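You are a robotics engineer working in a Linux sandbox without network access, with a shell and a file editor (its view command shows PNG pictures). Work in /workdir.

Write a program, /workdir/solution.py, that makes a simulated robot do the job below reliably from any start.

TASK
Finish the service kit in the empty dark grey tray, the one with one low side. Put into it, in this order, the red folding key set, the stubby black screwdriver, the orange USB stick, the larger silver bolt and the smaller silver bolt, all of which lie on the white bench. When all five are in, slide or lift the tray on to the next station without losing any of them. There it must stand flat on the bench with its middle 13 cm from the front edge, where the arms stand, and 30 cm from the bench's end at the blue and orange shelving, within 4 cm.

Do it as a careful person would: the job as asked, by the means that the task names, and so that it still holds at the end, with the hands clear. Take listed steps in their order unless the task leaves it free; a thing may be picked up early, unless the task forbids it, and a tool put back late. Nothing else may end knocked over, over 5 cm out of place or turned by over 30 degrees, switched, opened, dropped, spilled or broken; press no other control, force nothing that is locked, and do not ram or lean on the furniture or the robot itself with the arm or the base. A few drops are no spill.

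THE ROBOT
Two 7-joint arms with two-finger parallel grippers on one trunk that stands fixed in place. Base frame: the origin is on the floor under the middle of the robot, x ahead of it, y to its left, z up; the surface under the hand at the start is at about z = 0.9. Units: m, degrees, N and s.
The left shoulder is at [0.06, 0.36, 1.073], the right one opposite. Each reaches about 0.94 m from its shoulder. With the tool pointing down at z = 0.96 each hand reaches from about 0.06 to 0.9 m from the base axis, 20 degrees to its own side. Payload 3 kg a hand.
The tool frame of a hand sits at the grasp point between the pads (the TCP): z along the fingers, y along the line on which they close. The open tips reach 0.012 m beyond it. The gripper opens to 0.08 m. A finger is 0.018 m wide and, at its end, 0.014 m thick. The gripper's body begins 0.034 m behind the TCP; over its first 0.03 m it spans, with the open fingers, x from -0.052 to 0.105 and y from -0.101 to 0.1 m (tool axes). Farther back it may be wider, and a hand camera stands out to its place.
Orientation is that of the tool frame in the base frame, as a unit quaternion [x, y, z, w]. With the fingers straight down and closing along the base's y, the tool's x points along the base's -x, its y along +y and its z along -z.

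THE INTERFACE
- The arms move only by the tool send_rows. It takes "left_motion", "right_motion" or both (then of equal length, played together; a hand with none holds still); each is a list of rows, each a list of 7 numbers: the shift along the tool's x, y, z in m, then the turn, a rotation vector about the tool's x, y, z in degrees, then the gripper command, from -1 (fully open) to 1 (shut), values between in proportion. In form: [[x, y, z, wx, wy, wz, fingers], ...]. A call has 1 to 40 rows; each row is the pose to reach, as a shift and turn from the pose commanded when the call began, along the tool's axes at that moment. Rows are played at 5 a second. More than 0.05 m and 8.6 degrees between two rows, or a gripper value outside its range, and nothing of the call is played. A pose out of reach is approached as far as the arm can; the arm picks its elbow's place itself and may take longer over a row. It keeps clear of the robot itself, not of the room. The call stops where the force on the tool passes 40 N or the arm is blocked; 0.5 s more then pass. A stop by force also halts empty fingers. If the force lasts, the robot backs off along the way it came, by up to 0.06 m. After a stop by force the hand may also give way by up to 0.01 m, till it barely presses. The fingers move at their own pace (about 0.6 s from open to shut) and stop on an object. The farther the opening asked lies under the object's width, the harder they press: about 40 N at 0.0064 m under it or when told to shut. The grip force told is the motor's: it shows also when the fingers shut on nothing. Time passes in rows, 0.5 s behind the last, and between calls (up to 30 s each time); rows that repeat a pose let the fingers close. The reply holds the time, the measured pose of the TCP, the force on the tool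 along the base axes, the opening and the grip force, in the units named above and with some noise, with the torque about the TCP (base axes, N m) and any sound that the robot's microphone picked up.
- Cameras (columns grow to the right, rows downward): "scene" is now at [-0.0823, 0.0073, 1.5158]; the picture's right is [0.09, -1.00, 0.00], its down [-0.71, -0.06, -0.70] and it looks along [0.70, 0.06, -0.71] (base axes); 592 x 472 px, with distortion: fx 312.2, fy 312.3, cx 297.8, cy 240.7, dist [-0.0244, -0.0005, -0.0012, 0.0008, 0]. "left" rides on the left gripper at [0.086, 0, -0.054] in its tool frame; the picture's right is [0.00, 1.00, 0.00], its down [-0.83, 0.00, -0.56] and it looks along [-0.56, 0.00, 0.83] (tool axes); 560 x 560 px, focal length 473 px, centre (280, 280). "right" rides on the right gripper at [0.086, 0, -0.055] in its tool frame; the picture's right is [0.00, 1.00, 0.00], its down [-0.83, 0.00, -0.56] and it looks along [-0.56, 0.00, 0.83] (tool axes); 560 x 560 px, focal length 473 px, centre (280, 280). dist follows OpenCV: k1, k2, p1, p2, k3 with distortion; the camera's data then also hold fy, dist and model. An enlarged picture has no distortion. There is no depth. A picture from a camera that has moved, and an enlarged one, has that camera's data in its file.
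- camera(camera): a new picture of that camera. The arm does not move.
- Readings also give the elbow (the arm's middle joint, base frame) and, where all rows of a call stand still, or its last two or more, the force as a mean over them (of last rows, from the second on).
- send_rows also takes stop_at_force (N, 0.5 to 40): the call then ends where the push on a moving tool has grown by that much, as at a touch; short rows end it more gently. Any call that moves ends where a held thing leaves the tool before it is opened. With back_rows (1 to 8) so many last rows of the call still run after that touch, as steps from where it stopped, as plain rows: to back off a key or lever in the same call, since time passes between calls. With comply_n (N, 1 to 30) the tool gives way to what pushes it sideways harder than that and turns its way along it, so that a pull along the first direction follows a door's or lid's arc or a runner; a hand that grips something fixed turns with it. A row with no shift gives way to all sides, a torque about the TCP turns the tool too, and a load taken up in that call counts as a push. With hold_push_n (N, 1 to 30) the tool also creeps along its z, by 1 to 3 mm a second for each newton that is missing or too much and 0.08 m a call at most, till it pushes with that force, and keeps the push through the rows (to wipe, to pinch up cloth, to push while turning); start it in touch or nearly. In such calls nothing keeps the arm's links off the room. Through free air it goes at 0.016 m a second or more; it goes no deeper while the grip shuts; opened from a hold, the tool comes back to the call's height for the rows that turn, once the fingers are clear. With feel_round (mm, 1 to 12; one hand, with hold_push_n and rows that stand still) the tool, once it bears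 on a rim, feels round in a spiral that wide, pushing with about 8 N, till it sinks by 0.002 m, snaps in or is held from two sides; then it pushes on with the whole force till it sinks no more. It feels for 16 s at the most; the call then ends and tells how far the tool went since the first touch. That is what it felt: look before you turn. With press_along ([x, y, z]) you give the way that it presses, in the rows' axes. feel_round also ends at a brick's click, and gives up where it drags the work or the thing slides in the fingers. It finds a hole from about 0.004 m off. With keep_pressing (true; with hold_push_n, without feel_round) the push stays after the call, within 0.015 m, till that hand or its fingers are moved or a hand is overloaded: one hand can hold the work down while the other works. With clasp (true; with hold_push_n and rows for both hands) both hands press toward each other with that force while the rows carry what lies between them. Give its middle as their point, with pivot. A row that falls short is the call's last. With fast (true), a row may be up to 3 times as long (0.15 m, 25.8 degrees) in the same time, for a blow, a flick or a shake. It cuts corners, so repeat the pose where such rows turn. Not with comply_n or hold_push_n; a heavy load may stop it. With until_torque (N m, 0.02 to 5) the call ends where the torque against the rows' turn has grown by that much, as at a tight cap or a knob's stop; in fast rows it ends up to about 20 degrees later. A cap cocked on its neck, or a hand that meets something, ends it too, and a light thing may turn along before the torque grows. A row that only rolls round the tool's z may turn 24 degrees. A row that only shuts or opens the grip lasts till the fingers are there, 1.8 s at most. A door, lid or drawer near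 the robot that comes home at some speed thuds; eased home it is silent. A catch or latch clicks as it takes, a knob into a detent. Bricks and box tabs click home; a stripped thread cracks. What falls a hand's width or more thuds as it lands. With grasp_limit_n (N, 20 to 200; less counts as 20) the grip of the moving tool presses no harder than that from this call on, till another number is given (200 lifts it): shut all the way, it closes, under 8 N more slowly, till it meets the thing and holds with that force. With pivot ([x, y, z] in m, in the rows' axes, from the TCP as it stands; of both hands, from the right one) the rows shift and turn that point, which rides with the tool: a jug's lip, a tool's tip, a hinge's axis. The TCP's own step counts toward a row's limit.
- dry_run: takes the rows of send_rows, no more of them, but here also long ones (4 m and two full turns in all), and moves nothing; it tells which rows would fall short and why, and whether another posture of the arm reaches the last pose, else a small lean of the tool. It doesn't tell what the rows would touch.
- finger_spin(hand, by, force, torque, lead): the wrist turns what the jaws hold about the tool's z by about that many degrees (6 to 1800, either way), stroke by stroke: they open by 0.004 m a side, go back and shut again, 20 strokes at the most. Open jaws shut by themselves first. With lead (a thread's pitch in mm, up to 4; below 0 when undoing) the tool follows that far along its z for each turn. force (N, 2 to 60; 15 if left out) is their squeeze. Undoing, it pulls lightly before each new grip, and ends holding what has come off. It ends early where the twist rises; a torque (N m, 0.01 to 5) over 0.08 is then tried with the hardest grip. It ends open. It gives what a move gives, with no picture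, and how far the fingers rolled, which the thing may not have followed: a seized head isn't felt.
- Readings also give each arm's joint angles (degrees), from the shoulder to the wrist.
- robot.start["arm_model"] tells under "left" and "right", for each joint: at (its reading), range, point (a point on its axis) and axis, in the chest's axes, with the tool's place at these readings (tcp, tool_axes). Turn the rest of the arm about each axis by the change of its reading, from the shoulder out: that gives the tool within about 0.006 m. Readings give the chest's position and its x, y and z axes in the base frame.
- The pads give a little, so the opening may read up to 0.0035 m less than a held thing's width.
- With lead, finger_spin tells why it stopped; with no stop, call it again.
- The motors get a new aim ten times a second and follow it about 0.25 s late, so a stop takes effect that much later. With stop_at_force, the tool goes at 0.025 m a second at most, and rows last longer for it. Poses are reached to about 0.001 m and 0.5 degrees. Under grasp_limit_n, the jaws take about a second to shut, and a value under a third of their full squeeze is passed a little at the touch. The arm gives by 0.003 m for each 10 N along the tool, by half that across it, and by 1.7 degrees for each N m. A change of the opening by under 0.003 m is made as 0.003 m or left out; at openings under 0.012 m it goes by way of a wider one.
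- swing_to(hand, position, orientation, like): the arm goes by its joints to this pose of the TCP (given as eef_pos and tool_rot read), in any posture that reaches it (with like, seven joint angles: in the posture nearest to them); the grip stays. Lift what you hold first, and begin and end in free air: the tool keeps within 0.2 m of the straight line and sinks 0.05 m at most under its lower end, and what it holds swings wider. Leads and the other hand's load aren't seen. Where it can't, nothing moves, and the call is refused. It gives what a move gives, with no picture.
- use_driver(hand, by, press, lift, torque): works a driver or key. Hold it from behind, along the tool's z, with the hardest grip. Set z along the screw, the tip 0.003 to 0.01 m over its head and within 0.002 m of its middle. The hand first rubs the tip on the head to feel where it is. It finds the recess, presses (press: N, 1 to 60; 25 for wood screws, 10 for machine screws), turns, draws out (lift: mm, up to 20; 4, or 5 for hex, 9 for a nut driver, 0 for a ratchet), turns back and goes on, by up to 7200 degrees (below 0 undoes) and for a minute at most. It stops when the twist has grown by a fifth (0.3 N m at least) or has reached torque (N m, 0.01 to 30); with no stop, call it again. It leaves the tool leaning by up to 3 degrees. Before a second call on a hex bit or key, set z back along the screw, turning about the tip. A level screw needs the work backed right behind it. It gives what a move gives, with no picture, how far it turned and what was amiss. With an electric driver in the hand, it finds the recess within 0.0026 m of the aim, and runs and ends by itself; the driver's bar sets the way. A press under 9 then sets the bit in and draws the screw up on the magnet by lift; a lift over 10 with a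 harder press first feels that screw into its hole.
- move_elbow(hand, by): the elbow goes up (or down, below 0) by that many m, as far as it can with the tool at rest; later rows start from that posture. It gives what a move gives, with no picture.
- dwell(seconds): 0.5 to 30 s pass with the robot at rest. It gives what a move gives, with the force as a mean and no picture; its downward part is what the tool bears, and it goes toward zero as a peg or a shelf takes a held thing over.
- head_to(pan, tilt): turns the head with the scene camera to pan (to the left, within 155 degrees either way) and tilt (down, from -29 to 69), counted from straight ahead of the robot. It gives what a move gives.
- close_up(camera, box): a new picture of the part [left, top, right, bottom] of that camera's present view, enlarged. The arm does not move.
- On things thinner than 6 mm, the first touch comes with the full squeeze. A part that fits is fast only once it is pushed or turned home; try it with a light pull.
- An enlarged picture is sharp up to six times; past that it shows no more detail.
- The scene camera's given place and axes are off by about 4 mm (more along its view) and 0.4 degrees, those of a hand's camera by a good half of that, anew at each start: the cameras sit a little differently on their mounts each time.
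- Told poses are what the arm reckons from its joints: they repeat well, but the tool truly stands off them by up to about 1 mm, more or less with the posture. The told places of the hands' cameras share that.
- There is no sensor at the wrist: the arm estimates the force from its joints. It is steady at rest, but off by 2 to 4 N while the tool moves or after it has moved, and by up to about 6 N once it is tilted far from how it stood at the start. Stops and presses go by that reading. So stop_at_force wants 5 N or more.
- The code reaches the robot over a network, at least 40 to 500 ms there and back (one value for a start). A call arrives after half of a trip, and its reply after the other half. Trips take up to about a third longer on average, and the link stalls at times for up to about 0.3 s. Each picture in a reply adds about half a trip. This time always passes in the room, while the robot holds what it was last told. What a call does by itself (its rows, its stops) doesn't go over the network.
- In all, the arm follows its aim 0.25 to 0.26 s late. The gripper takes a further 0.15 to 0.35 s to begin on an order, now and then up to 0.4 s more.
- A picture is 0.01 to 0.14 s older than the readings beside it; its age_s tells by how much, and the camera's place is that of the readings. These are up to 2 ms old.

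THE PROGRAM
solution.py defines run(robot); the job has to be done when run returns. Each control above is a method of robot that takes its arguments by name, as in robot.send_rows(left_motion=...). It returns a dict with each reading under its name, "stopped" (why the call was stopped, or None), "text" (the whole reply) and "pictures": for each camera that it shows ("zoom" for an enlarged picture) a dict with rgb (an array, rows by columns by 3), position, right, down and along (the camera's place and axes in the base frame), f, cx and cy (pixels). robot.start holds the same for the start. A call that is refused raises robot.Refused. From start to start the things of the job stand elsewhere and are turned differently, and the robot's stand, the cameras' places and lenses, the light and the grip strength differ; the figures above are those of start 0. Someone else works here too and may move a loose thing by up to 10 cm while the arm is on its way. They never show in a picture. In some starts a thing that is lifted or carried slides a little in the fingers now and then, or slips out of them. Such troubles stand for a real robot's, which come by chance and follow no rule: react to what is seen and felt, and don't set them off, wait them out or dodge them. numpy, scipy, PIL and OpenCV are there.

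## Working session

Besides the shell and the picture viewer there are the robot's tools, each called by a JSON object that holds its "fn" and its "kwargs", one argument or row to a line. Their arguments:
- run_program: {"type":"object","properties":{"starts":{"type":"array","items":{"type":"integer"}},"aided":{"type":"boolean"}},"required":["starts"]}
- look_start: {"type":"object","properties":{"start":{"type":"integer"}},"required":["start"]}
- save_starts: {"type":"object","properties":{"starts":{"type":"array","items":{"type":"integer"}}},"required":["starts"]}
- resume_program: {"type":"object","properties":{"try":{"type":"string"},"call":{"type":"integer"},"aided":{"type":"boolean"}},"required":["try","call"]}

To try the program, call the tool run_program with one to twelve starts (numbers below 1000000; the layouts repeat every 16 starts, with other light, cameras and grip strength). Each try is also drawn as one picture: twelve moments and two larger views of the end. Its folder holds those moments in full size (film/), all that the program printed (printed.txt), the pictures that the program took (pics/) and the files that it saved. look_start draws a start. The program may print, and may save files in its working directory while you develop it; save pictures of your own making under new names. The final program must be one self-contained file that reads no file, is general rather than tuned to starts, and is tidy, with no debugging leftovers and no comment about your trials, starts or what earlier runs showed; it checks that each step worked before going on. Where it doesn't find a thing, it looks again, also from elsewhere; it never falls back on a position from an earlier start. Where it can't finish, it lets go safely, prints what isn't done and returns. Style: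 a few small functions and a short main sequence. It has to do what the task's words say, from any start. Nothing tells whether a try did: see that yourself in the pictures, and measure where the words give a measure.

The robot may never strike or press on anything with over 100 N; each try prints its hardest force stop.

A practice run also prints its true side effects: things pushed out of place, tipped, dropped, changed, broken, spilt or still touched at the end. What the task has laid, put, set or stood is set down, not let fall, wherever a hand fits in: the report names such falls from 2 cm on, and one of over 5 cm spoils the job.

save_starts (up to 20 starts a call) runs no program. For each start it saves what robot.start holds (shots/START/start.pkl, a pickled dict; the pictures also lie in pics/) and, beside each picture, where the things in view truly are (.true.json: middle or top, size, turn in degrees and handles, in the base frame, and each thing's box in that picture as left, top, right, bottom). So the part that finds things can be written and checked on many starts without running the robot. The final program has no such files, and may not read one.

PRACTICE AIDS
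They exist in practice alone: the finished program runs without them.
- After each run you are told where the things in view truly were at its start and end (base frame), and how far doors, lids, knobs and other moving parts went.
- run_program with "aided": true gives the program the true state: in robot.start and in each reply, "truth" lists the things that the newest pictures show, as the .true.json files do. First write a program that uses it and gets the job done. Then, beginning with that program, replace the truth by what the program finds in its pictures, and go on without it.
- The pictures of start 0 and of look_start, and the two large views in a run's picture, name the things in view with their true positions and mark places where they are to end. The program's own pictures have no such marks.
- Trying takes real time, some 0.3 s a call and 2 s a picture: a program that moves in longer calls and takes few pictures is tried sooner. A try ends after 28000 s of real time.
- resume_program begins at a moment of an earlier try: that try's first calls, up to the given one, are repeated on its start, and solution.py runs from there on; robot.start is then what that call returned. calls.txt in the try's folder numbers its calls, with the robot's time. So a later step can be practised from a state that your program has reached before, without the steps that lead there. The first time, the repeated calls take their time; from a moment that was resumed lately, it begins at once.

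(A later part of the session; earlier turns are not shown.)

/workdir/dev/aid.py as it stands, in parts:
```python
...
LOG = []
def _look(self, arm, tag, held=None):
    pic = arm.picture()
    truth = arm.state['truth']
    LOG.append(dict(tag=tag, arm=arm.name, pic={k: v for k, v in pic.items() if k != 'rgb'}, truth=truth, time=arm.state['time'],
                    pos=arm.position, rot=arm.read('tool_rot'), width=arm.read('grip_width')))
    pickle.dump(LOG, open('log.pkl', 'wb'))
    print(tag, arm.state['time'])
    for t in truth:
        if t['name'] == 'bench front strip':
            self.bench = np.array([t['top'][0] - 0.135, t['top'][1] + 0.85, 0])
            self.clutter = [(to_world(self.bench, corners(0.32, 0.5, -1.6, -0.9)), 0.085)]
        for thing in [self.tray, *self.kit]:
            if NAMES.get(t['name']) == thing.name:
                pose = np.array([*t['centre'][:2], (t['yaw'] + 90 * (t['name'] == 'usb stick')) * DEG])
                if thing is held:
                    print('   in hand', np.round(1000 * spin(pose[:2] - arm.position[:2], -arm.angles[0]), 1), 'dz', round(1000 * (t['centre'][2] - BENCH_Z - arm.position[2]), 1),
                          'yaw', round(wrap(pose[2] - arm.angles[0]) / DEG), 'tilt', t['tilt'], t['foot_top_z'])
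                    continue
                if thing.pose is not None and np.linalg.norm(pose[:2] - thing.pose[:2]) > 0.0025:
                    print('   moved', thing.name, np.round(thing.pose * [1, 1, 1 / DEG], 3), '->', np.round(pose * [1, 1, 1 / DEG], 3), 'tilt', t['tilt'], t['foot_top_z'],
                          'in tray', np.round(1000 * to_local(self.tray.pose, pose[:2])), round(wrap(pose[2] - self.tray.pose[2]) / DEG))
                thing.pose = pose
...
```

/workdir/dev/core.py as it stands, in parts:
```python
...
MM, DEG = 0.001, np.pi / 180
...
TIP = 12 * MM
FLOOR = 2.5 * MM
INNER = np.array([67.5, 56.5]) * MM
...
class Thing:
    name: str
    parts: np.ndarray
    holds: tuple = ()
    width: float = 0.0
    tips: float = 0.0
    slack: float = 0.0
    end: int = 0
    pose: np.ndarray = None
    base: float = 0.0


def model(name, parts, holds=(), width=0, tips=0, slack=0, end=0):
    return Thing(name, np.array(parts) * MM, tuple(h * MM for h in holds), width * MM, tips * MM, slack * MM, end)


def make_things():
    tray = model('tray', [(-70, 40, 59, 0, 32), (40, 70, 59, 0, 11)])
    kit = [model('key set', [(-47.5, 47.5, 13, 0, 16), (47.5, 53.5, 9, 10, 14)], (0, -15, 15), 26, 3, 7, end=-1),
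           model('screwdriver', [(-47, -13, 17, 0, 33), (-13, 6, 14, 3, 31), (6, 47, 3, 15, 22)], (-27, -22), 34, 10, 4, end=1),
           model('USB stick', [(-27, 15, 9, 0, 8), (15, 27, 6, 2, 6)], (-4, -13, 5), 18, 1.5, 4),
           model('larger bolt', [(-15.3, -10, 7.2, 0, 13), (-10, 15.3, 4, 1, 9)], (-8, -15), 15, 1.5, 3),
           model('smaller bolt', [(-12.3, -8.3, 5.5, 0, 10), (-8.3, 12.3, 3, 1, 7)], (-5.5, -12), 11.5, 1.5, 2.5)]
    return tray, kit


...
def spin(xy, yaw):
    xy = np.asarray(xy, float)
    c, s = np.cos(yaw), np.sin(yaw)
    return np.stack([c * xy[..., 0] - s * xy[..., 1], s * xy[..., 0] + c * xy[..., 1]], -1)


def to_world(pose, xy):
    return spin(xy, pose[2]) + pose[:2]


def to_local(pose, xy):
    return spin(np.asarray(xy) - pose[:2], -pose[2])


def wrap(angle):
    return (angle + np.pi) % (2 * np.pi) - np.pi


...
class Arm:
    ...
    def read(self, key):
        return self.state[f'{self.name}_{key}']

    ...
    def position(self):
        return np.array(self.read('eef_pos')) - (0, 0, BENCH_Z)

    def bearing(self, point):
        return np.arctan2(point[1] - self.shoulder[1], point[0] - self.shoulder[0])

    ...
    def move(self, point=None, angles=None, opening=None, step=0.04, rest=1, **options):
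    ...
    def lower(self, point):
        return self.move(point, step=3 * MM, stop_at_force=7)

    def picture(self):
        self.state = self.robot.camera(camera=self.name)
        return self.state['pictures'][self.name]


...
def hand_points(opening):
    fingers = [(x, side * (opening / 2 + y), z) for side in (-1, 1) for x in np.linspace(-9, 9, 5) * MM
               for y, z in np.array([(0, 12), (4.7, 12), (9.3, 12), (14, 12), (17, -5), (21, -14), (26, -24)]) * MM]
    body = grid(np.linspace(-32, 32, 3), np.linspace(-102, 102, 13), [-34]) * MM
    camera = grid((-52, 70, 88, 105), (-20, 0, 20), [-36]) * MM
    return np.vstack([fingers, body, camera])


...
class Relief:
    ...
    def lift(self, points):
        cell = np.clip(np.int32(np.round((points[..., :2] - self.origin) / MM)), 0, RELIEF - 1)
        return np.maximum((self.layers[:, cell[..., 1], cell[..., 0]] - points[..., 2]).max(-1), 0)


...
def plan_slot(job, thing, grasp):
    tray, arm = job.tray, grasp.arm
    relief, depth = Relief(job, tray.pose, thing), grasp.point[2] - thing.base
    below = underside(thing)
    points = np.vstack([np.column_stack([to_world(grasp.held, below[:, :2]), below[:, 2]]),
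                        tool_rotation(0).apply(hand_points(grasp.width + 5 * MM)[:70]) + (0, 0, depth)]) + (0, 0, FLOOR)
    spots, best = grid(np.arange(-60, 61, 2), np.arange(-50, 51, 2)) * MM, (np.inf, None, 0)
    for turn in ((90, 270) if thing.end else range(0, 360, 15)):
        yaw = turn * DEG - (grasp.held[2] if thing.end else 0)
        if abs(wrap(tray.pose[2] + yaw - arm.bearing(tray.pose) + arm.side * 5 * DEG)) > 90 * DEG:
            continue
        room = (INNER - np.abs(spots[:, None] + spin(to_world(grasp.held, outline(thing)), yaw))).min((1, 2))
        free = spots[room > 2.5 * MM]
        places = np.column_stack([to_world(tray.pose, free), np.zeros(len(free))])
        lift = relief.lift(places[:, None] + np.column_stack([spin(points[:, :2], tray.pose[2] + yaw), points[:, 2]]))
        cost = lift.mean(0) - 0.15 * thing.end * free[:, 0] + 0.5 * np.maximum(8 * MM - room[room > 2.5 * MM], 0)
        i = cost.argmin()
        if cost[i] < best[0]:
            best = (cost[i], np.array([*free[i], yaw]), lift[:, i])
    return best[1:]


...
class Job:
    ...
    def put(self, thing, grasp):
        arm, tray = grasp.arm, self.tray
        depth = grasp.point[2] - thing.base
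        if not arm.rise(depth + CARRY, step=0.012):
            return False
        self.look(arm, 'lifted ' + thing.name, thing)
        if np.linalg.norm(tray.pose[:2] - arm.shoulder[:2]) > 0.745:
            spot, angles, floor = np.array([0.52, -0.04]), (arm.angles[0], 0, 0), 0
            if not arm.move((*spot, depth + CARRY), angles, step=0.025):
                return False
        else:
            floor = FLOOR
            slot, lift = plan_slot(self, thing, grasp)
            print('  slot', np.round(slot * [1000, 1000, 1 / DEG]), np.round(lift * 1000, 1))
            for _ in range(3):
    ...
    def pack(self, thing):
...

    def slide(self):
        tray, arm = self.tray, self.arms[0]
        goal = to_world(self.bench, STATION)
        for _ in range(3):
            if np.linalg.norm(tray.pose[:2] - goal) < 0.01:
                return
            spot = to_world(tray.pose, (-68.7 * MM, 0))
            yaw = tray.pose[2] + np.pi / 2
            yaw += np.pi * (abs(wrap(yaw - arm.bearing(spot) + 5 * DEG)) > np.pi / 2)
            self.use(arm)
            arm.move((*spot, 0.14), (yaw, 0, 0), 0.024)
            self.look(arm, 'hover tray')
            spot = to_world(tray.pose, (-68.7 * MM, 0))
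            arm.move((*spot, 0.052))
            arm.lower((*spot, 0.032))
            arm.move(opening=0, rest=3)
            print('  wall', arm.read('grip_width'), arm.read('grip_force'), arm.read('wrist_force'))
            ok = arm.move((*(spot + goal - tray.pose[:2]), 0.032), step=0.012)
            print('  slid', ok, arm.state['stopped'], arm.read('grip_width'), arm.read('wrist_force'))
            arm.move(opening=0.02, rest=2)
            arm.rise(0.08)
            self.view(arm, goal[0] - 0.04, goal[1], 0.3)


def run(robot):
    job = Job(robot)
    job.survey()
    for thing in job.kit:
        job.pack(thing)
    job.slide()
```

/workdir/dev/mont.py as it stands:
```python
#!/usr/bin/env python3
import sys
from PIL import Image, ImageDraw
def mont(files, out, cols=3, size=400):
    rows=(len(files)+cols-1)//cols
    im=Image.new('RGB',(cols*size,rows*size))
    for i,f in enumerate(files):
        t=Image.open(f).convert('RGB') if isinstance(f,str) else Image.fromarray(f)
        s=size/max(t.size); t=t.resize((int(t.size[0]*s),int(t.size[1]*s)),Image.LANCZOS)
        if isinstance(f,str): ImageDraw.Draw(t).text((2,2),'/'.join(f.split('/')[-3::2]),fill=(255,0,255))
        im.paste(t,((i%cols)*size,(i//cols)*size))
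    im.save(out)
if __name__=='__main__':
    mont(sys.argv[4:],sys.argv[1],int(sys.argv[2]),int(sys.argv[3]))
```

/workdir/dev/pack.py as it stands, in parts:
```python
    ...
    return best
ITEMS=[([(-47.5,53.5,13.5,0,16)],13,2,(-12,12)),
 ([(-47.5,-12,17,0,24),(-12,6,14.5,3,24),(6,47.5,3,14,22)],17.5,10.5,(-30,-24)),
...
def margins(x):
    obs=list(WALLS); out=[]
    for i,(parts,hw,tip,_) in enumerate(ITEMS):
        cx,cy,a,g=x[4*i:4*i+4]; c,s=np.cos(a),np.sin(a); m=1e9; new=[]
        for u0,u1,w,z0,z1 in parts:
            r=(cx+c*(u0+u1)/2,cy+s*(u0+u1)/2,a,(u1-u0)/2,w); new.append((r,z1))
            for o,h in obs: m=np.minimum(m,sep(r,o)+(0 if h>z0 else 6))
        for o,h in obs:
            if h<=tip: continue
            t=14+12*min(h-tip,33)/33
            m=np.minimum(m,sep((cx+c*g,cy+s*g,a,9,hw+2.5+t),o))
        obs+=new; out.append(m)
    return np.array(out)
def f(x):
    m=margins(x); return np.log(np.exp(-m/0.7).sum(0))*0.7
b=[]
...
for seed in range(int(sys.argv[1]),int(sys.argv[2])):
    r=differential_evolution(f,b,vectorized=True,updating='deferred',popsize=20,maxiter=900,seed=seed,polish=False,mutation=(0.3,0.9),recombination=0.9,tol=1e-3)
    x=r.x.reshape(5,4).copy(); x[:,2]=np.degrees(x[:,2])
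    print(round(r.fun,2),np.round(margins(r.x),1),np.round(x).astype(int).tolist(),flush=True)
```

{"fn": "run_program", "kwargs": {
  "starts": [0,8],
  "aided": true
}}

```text
start 0: the program crashed; ended at 4 s after 3 calls; force stops 0; side effects: none; picture: runs/004_start0/film.png
truly, at the start (base frame, m): folding key set middle [0.662, -0.235, 0.908], turned -14.0 degrees; catch tray middle [0.489, -0.02, 0.916], turned -10.0 degrees; stubby screwdriver middle [0.517, -0.275, 0.916], turned -158.0 degrees; usb stick middle [0.776, 0.115, 0.904], turned -70.0 degrees; large bolt middle [0.653, -0.122, 0.907], turned -107.0 degrees; small bolt middle [0.561, 0.249, 0.905], turned 98.0 degrees; bench front strip top [0.555, -0.22, 0.9], turned -90.0 degrees; thin folding key middle [0.668, -0.244, 0.912], turned to -0.0 degrees (shut 0.0, open 180.0); middle folding key middle [0.67, -0.238, 0.912], turned to -0.0 degrees (shut 0.0, open 180.0); thick folding key middle [0.672, -0.231, 0.912], turned to -0.0 degrees (shut 0.0, open 180.0); fibreboard offcut middle [0.753, 0.213, 0.903], turned -125.0 degrees; hex key middle [0.82, 0.38, 0.902], turned -110.0 degrees; green cube middle [0.8, -0.072, 0.915], turned -100.0 degrees; fibreboard offcut middle [0.873, 0.161, 0.903], turned -70.0 degrees; yellow cube middle [0.8, 0.022, 0.915], turned -102.0 degrees; red cube middle [0.8, -0.025, 0.915], turned -89.0 degrees
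truly, at the end (base frame, m): folding key set middle [0.662, -0.235, 0.908], turned -14.0 degrees; catch tray middle [0.489, -0.02, 0.916], turned -10.0 degrees; stubby screwdriver middle [0.517, -0.275, 0.916], turned -158.0 degrees; usb stick middle [0.776, 0.115, 0.904], turned -70.0 degrees; large bolt middle [0.653, -0.122, 0.907], turned -107.0 degrees; small bolt middle [0.561, 0.249, 0.905], turned 98.0 degrees; bench front strip top [0.555, -0.22, 0.9], turned -90.0 degrees; thick folding key middle [0.672, -0.231, 0.912], turned to -0.0 degrees (shut 0.0, open 180.0); middle folding key middle [0.67, -0.238, 0.912], turned to -0.0 degrees (shut 0.0, open 180.0); thin folding key middle [0.668, -0.244, 0.912], turned to -0.0 degrees (shut 0.0, open 180.0); green cube middle [0.8, -0.072, 0.915], turned -100.0 degrees; red cube middle [0.8, -0.025, 0.915], turned -89.0 degrees; yellow cube middle [0.8, 0.022, 0.915], turned -102.0 degrees; green cube middle [0.858, -0.072, 0.915], turned -85.0 degrees; yellow cube middle [0.858, -0.025, 0.915], turned -98.0 degrees; spares tray middle [0.86, -0.025, 0.912], turned -90.0 degrees
truly, parts that move: thin folding key turns from 0 (shut) to 180 (open) degrees: -0 at the start, -0 to -0 on the way, -0 at the end; middle folding key turns from 0 (shut) to 180 (open) degrees: -0 at the start, -0 to -0 on the way, -0 at the end; thick folding key turns from 0 (shut) to 180 (open) degrees: -0 at the start, -0 to -0 on the way, -0 at the end
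Traceback (most recent call last):
  File "solution.py", line 392, in run
    job.survey()
    ~~~~~~~~~~^^
  File "solution.py", line 278, in survey
    self.view(right, 0.5, -0.08)
    ~~~~~~~~~^^^^^^^^^^^^^^^^^^^
  File "solution.py", line 274, in view
    self.look(arm, 'survey')
    ~~~~~~~~~^^^^^^^^^^^^^^^
  File "solution.py", line 406, in _look
    LOG.append(dict(tag=tag, arm=arm.name, pic={k: v for k, v in pic.items() if k != 'rgb'}, truth=truth, time=arm.state['time'],
                                                                                                               ~~~~~~~~~^^^^^^^^
KeyError: 'time'

start 8: the program crashed; ended at 5 s after 3 calls; force stops 0; side effects: none; picture: runs/004_start8/film.png
truly, at the start (base frame, m): folding key set middle [0.617, -0.353, 0.908], turned -21.0 degrees; catch tray middle [0.651, -0.019, 0.916], turned 146.0 degrees; stubby screwdriver middle [0.649, -0.454, 0.916], turned 132.0 degrees; usb stick middle [0.776, 0.115, 0.904], turned -70.0 degrees; large bolt middle [0.654, -0.251, 0.907], turned 123.0 degrees; small bolt middle [0.493, 0.311, 0.905], turned 2.0 degrees; bench front strip top [0.555, -0.22, 0.9], turned -90.0 degrees; fibreboard offcut middle [0.753, 0.213, 0.903], turned -125.0 degrees; thick folding key middle [0.627, -0.35, 0.912], turned to -0.0 degrees (shut 0.0, open 180.0); middle folding key middle [0.625, -0.357, 0.912], turned to -0.0 degrees (shut 0.0, open 180.0); thin folding key middle [0.623, -0.363, 0.912], turned to -0.0 degrees (shut 0.0, open 180.0); yellow cube middle [0.8, 0.022, 0.915], turned -102.0 degrees; red cube middle [0.8, -0.025, 0.915], turned -89.0 degrees; green cube middle [0.8, -0.072, 0.915], turned -100.0 degrees; fibreboard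 offcut middle [0.873, 0.161, 0.903], turned -70.0 degrees; blue cube middle [0.858, 0.022, 0.915], turned -87.0 degrees
truly, at the end (base frame, m): folding key set middle [0.617, -0.353, 0.908], turned -21.0 degrees; catch tray middle [0.651, -0.019, 0.916], turned 146.0 degrees; stubby screwdriver middle [0.649, -0.454, 0.916], turned 132.0 degrees; usb stick middle [0.776, 0.115, 0.904], turned -70.0 degrees; large bolt middle [0.654, -0.251, 0.907], turned 123.0 degrees; small bolt middle [0.493, 0.311, 0.905], turned 2.0 degrees; bench front strip top [0.555, -0.22, 0.9], turned -90.0 degrees; green cube middle [0.8, -0.072, 0.915], turned -100.0 degrees; red cube middle [0.8, -0.025, 0.915], turned -89.0 degrees; yellow cube middle [0.8, 0.022, 0.915], turned -102.0 degrees; thick folding key middle [0.627, -0.35, 0.912], turned to -0.0 degrees (shut 0.0, open 180.0); middle folding key middle [0.625, -0.357, 0.912], turned to -0.0 degrees (shut 0.0, open 180.0); thin folding key middle [0.623, -0.363, 0.912], turned to -0.0 degrees (shut 0.0, open 180.0); green cube middle [0.858, -0.072, 0.915], turned -85.0 degrees; yellow cube middle [0.858, -0.025, 0.915], turned -98.0 degrees; spares tray middle [0.86, -0.025, 0.912], turned -90.0 degrees
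truly, parts that move: thick folding key turns from 0 (shut) to 180 (open) degrees: -0 at the start, -0 to -0 on the way, -0 at the end; middle folding key turns from 0 (shut) to 180 (open) degrees: -0 at the start, -0 to -0 on the way, -0 at the end; thin folding key turns from 0 (shut) to 180 (open) degrees: -0 at the start, -0 to -0 on the way, -0 at the end
Traceback (most recent call last):
  File "solution.py", line 392, in run
    job.survey()
    ~~~~~~~~~~^^
  File "solution.py", line 278, in survey
    self.view(right, 0.5, -0.08)
    ~~~~~~~~~^^^^^^^^^^^^^^^^^^^
  File "solution.py", line 274, in view
    self.look(arm, 'survey')
    ~~~~~~~~~^^^^^^^^^^^^^^^
  File "solution.py", line 406, in _look
    LOG.append(dict(tag=tag, arm=arm.name, pic={k: v for k, v in pic.items() if k != 'rgb'}, truth=truth, time=arm.state['time'],
                                                                                                               ~~~~~~~~~^^^^^^^^
KeyError: 'time'
```

```bash
cd /workdir; python3 - <<'EOF'
s=open('dev/core.py').read()
s=s.replace("""        self.state = self.robot.camera(camera=self.name)
        return self.state['pictures'][self.name]""","""        return self.robot.camera(camera=self.name)['pictures'][self.name]""")
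open('dev/core.py','w').write(s)
s=open('dev/aid.py').read()
s=s.replace("""    pic = arm.picture()
    truth = arm.state['truth']""","""    reply = arm.robot.camera(camera=arm.name)
    pic, truth = reply['pictures'][arm.name], reply['truth']""")
open('dev/aid.py','w').write(s)
EOF
cat dev/core.py dev/aid.py > solution.py
```

```text
(no output)
```

{"fn": "run_program", "kwargs": {
  "starts": [8],
  "aided": true
}}

```text
start 8: the program ran to its end; ended at 186 s after 102 calls; force stops 0; side effects: none; picture: runs/005_start8/film.png
truly, at the start (base frame, m): folding key set middle [0.617, -0.353, 0.908], turned -21.0 degrees; catch tray middle [0.651, -0.019, 0.916], turned 146.0 degrees; stubby screwdriver middle [0.649, -0.454, 0.916], turned 132.0 degrees; usb stick middle [0.776, 0.115, 0.904], turned -70.0 degrees; large bolt middle [0.654, -0.251, 0.907], turned 123.0 degrees; small bolt middle [0.493, 0.311, 0.905], turned 2.0 degrees; bench front strip top [0.555, -0.22, 0.9], turned -90.0 degrees; fibreboard offcut middle [0.753, 0.213, 0.903], turned -125.0 degrees; thick folding key middle [0.627, -0.35, 0.912], turned to -0.0 degrees (shut 0.0, open 180.0); middle folding key middle [0.625, -0.357, 0.912], turned to -0.0 degrees (shut 0.0, open 180.0); thin folding key middle [0.623, -0.363, 0.912], turned to -0.0 degrees (shut 0.0, open 180.0); yellow cube middle [0.8, 0.022, 0.915], turned -102.0 degrees; red cube middle [0.8, -0.025, 0.915], turned -89.0 degrees; green cube middle [0.8, -0.072, 0.915], turned -100.0 degrees; fibreboard offcut middle [0.873, 0.161, 0.903], turned -70.0 degrees; blue cube middle [0.858, 0.022, 0.915], turned -87.0 degrees
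truly, at the end (base frame, m): folding key set middle [0.563, 0.326, 0.91], turned 52.0 degrees; catch tray middle [0.552, 0.331, 0.916], turned 147.0 degrees; stubby screwdriver middle [0.512, 0.353, 0.919], turned -126.0 degrees; usb stick middle [0.592, 0.324, 0.911], turned -167.0 degrees; large bolt middle [0.524, 0.325, 0.909], turned 147.0 degrees; small bolt middle [0.576, 0.284, 0.907], turned -35.0 degrees; bench front strip top [0.555, -0.22, 0.9], turned -90.0 degrees; middle folding key middle [0.569, 0.332, 0.915], turned to -0.0 degrees (shut 0.0, open 180.0); thin folding key middle [0.574, 0.328, 0.915], turned to -0.0 degrees (shut 0.0, open 180.0); thick folding key middle [0.563, 0.337, 0.915], turned to -0.0 degrees (shut 0.0, open 180.0); fibreboard offcut middle [0.753, 0.213, 0.903], turned -125.0 degrees; marker pen middle [0.75, 0.49, 0.909], turned -78.0 degrees; hex key middle [0.82, 0.38, 0.902], turned -110.0 degrees; fibreboard offcut middle [0.873, 0.161, 0.903], turned -70.0 degrees; yellow cube middle [0.8, 0.022, 0.915], turned -102.0 degrees
truly, parts that move: thick folding key turns from 0 (shut) to 180 (open) degrees: -0 at the start, -0 to -0 on the way, -0 at the end; middle folding key turns from 0 (shut) to 180 (open) degrees: -0 at the start, -0 to -0 on the way, -0 at the end; thin folding key turns from 0 (shut) to 180 (open) degrees: -0 at the start, -0 to -0 on the way, -0 at the end
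sp larger bolt ('right', 180, -0.008, 0, 0, 0) 1.2 [ 0.6584 -0.2577  0.0135]
  width 0.0138 24.3 [ 0.6589 -0.2568  0.0141]
lifted larger bolt 118.2
   in hand [-8.   0.2] dz -7.3 yaw -178 tilt 0 [0.945, 0.959]
  slot [ 12.  22. 180.] [ 0.   1.7  1.7 21. ]
carry larger bolt 121.7
   in hand [-7.8 -0.3] dz -7.6 yaw -179 tilt 0 [0.946, 0.959]
  width 0.0138
placed larger bolt 131.1
   moved larger bolt [  0.654  -0.251 123.   ] -> [ 6.23e-01 -2.60e-02  1.48e+02] tilt 0 [0.902, 0.916] in tray [19. 21.] 2
  grasp smaller bolt ('left', 0, -0.0055, 0, 0, 0) 0.1 [0.4875 0.3108 0.0135]
hover smaller bolt 138.0
  grasp smaller bolt ('left', 0, -0.0055, 0, 0, 0) 0.1 [0.4875 0.3108 0.0135]
  width 0.0099 23.9 [0.4872 0.3108 0.0135]
lifted smaller bolt 146.4
   in hand [5.2 0. ] dz -8.2 yaw 0 tilt 1 [0.945, 0.956]
  slot [-42.  22. 180.] [ 4.7 14.7 16.  16. ]
carry smaller bolt 151.3
   in hand [ 5.2 -0.1] dz -7.9 yaw 0 tilt 1 [0.945, 0.956]
  touch at 0.013300000000000036
  width 0.0099
placed smaller bolt 160.4
   moved key set [ 6.67e-01 -2.80e-02  5.50e+01] -> [ 6.64e-01 -2.20e-02  5.20e+01] tilt 0 [0.902, 0.918] in tray [-12.  -5.] -94
   moved tray [ 6.51e-01 -1.90e-02  1.46e+02] -> [ 6.53e-01 -1.70e-02  1.47e+02] tilt 0 [0.9, 0.932] in tray [-1. -3.] 1
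   moved USB stick [ 6.87e-01 -2.00e-02  2.36e+02] -> [ 6.93e-01 -2.50e-02 -7.50e+01] tilt 90 [0.902, 0.92] in tray [-38. -15.] 138
   moved larger bolt [ 6.23e-01 -2.60e-02  1.48e+02] -> [ 6.25e-01 -2.40e-02  1.48e+02] tilt 0 [0.902, 0.916] in tray [20. 21.] 1
   moved smaller bolt [0.493 0.311 2.   ] -> [  0.677  -0.064 -34.   ] tilt 0 [0.902, 0.913] in tray [-46.  26.] 179
hover tray 164.1
  wall 0.0021 24.0 [-0.9, -0.2, -0.8]
  slid True None 0.0021 [1.0, -0.1, -2.2]
survey 185.6
   moved key set [ 6.64e-01 -2.20e-02  5.20e+01] -> [ 0.563  0.326 52.   ] tilt 0 [0.902, 0.918] in tray [ 262. -239.] -95
   moved tray [ 6.53e-01 -1.70e-02  1.47e+02] -> [  0.552   0.331 147.   ] tilt 0 [0.9, 0.932] in tray [ 274. -237.] 0
   moved screwdriver [ 6.13e-01  5.00e-03 -1.26e+02] -> [   0.512    0.353 -126.   ] tilt 22 [0.897, 0.941] in tray [46.  3.] 87
   moved USB stick [ 6.93e-01 -2.50e-02 -7.50e+01] -> [  0.592   0.324 -77.   ] tilt 90 [0.902, 0.92] in tray [-37. -16.] 136
   moved larger bolt [ 6.25e-01 -2.40e-02  1.48e+02] -> [  0.524   0.325 147.   ] tilt 0 [0.902, 0.916] in tray [20. 20.] 0
   moved smaller bolt [  0.677  -0.064 -34.   ] -> [  0.576   0.284 -35.   ] tilt 0 [0.902, 0.913] in tray [-46.  26.] 178
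```

```bash
cd /workdir; head -48 runs/005_start8/printed.txt | cut -c1-200; cd runs/005_start8/pics; ls *.png | wc -l; python3 /workdir/dev/mont.py /tmp/a.png 7 215 $(ls *.png | tail -n +4)
```

```text
survey 4.5
survey 7.6
survey 10.6
survey 13.8
  grasp key set ('right', 0, 0.0, 0, 0, 0) 0.4 [ 0.617 -0.353  0.015]
hover key set 16.5
  grasp key set ('right', 0, 0.0, 0, 0, 0) 0.4 [ 0.617 -0.353  0.015]
  width 0.0276 24.2 [ 0.6165 -0.3528  0.0152]
lifted key set 24.7
   in hand [1.3 0.6] dz -6.8 yaw 0 tilt 1 [0.945, 0.962]
  slot [-18.   0. 270.] [ 0.   0.  19.5 19.5]
carry key set 28.8
   in hand [0.7 0.1] dz -11.5 yaw 0 tilt 2 [0.94, 0.959]
  touch at 0.004699999999999984
  width 0.0276
placed key set 38.5
   moved key set [  0.617  -0.353 -21.   ] -> [ 6.68e-01 -2.80e-02  5.60e+01] tilt 0 [0.902, 0.918] in tray [-19.  -2.] -90
  grasp screwdriver ('right', 180, -0.022, 0, -10, -15) 7.3 [ 0.6619 -0.4706  0.0236]
hover screwdriver 44.8
  grasp screwdriver ('right', 180, -0.022, 0, -10, -15) 7.3 [ 0.6619 -0.4706  0.0236]
  width 0.0339 24.0 [ 0.6618 -0.4706  0.0242]
lifted screwdriver 53.3
   in hand [-21.5   1.3] dz -7.4 yaw -178 tilt 0 [0.945, 0.979]
  slot [ 42. -22. 270.] [0. 0. 0. 0.]
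carry screwdriver 58.5
   in hand [-22.8  -0.9] dz -4.1 yaw 179 tilt 16 [0.939, 0.995]
  width 0.0336
placed screwdriver 68.4
   moved screwdriver [  0.649  -0.454 132.   ] -> [ 6.12e-01  3.00e-03 -1.26e+02] tilt 22 [0.897, 0.941] in tray [45.  4.] 88
  grasp USB stick ('left', 0, -0.004, 0, 0, 0) 0.7 [0.7722 0.1136 0.0135]
hover USB stick 77.0
  grasp USB stick ('left', 0, -0.004, 0, 0, 0) 0.7 [0.7722 0.1136 0.0135]
  width 0.0174 23.5 [0.7719 0.1137 0.0132]
lifted USB stick 85.4
   in hand [ 3.7 -0.3] dz -9.3 yaw 0 tilt 89 [0.946, 0.955]
  slot [-32. -24.  90.] [16. 16. 16. 16.]
carry USB stick 90.8
   in hand [ 4.9 -0.2] dz -8.5 yaw 1 tilt 90 [0.945, 0.954]
  touch at 0.015699999999999995
  width 0.0174
placed USB stick 100.0
   moved USB stick [ 0.776  0.115 20.   ] -> [ 6.87e-01 -2.00e-02  2.36e+02] tilt 90 [0.918, 0.927] in tray [-30. -19.] 90
  grasp larger bolt ('right', 180, -0.008, 0, 0, 0) 1.2 [ 0.6584 -0.2577  0.0135]
hover larger bolt 110.0
  grasp larger bolt ('right', 180, -0.008, 0, 0, 0) 1.2 [ 0.6584 -0.2577  0.0135]
  width 0.0138 24.3 [ 0.6589 -0.2568  0.0141]
lifted larger bolt 118.2
   in hand [-8.   0.2] dz -7.3 yaw -178 tilt 0 [0.945, 0.959]
29
```

View /tmp/a.png

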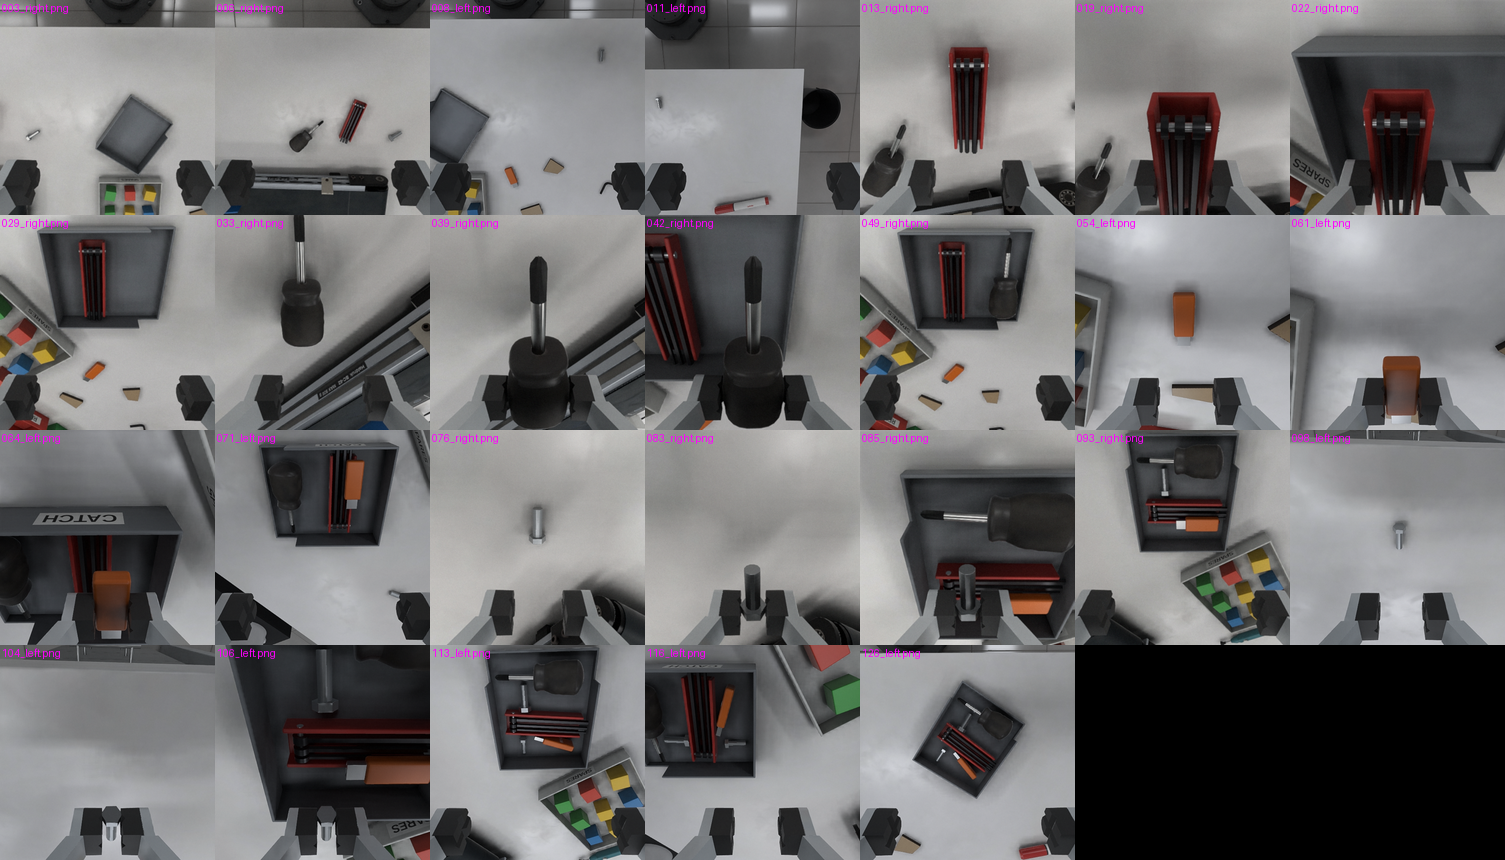

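```bash
cd /workdir; sed -e 's/t=14+12\*min(h-tip,33)\/33/t=14+0.26*(h-tip)/' -e 's/^ITEMS=\[(\[(-47.5,53.5,13.5,0,16)\],13,2,(-12,12)),/ITEMS=[/' -e 's/^WALLS=\[/WALLS=[((-53,0,0,14.5,52),16),/' -e 's/reshape(5,4)/reshape(4,4)/' -e 's/maxiter=900/maxiter=500/' -e 's/^res=\[\]/b[0]=(44.9,45); b[1]=(-8,8); b[2]=(np.pi\/2-0.01,np.pi\/2+0.01)/' -e 's/m=margins(x); return/m=margins(x)[1:]; return/' dev/pack.py > dev/pack2.py
(timeout 200 python3 dev/pack2.py 0 25 > /tmp/p1 2>&1 & timeout 200 python3 dev/pack2.py 25 50 > /tmp/p2 2>&1; wait); cat /tmp/p1 /tmp/p2 | sort -n | head -12
```

```text
-6.56 [1.8 7.8 7.4 7. ] [[45, -7, 89, -27], [-4, -18, -41, -1], [0, 33, 65, -6], [22, 16, -17, -4]]
-6.54 [2.7 7.8 7.4 6.9] [[45, -6, 90, -28], [-6, -16, 139, -2], [1, 33, 65, -6], [22, 16, -17, -4]]
-6.45 [5.2 7.4 8.  6.8] [[45, 2, 90, -26], [-6, -18, -141, 0], [4, 29, -87, -8], [-19, 20, 0, -4]]
-6.19 [5.1 8.4 8.4 6.3] [[45, -2, 91, -29], [0, 24, 133, -7], [-11, -14, 1, -10], [-6, -37, 90, -4]]
-6.1 [1.3 7.9 7.  6.4] [[45, -8, 89, -26], [-5, -16, -144, 1], [2, 33, 115, -6], [-19, 20, 0, -4]]
-6.09 [1.9 7.5 9.8 6.2] [[45, -7, 91, -29], [-4, -5, 0, -12], [2, 31, 84, -6], [-6, -35, -90, -4]]
-6.09 [5.  7.4 8.4 6.2] [[45, -2, 91, -26], [-4, -1, 0, -11], [-2, 33, 90, -8], [-6, -36, -90, -4]]
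-6.09 [5.1 8.  7.5 6.3] [[45, 4, 91, -25], [4, 20, -62, -5], [-15, -8, 0, -6], [-6, -38, -90, -7]]
-6.08 [5.6 7.9 7.1 6.4] [[45, -1, 89, -28], [-5, -16, -144, 1], [2, 33, 115, -6], [-19, 20, 0, -4]]
-6.06 [5.3 7.7 8.  6.2] [[45, -2, 90, -27], [5, 21, -62, -5], [-14, -10, -1, -7], [-6, -35, 90, -6]]
-6.04 [5.3 7.8 7.8 6.2] [[45, -3, 90, -28], [5, 21, -62, -5], [-13, -9, 0, -9], [-6, -38, -90, -7]]
-5.99 [3.7 7.3 6.9 6.4] [[45, 5, 89, -25], [-6, -18, -142, 0], [2, 29, 115, -6], [-19, 20, 0, -4]]
```

```bash
cd /workdir; python3 - <<'EOF'
s=open('dev/core.py').read()
s=s.replace("    end: int = 0\n","    spot: tuple = ()\n")
s=s.replace("slack=0, end=0):","slack=0, spot=()):").replace("slack * MM, end)","slack * MM, spot)")
s=s.replace("26, 3, 7, end=-1)","27, 3, 7, (-15, 0, 90))").replace("34, 10, 4, end=1)","34, 10, 4, (50, 0, 90))")
s=s.replace("18, 1.5, 4)","18, 1.5, 4, (-6, 0, 0))").replace("15, 1.5, 3)","15, 1.5, 3, (-4, 35, 90))").replace("11.5, 1.5, 2.5)","11.5, 1.5, 2.5, (-4, 35, 90))")
s=s.replace("(14, 12), (17, -5), (21, -14), (26, -24)","(14, 12), (16, -3), (21, -15), (26, -24)")
s=s.replace("""    for turn in ((90, 270) if thing.end else range(0, 360, 15)):
        yaw = turn * DEG - (grasp.held[2] if thing.end else 0)
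""","""    for turn in range(0, 360, 15):
        yaw = turn * DEG - grasp.held[2]
""")
s=s.replace("""        places = np.column_stack([to_world(tray.pose, free)""","""        if not len(free):
            continue
        places = np.column_stack([to_world(tray.pose, free)""")
s=s.replace("""        cost = lift.mean(0) - 0.15 * thing.end * free[:, 0] + 0.5""","""        u, v = (free + spin(grasp.held[:2], yaw)).T
        astray = np.hypot(u - thing.spot[0] * MM, abs(v) - thing.spot[1] * MM) + np.ptp(below[:, 0]) * abs(np.sin((turn - thing.spot[2]) * DEG))
        cost = lift.mean(0) + 0.1 * astray + 0.5""")
s=s.replace("""    def slide(self):""","""    def make_room(self, thing):
        tray = self.tray
        u, v = to_local(tray.pose, thing.pose[:2])
        start, end = to_world(tray.pose, [(u + 36 * MM, v), (44 * MM - INNER[0], v)])
        arm = min(self.arms, key=lambda a: np.linalg.norm(a.position[:2] - start))
        yaw = tray.pose[2] + np.pi / 2
        yaw += np.pi * (abs(wrap(yaw - arm.bearing(start) + arm.side * 5 * DEG)) > np.pi / 2)
        arm.move((*start, 0.05), (yaw, 0, 0), 0)
        if arm.lower((*start, FLOOR + TIP + 2.5 * MM)):
            arm.move((*end, FLOOR + TIP + 2.5 * MM), step=5 * MM)
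            arm.move((*(end + 0.1 * (start - end)), 0.05))
        arm.move((*tray.pose[:2], 0.17), opening=0.08)
        self.look(arm, 'placed nudge')

    def slide(self):""")
s=s.replace("""        job.pack(thing)
""","""        job.pack(thing)
        if thing is job.kit[0]:
            job.make_room(thing)
""")
s=s.replace("""        self.look(arm, 'lifted ' + thing.name, thing)
""","")
open('dev/core.py','w').write(s)
s=open('dev/aid.py').read()
s=s.replace("def _look","np.set_printoptions(suppress=True)\ndef _look")
s+='''
_run = run
def run(robot):
    _run(robot)
    print(' ' * 3000)
'''
open('dev/aid.py','w').write(s)
EOF
cat dev/core.py dev/aid.py > solution.py
```

```text
(no output)
```

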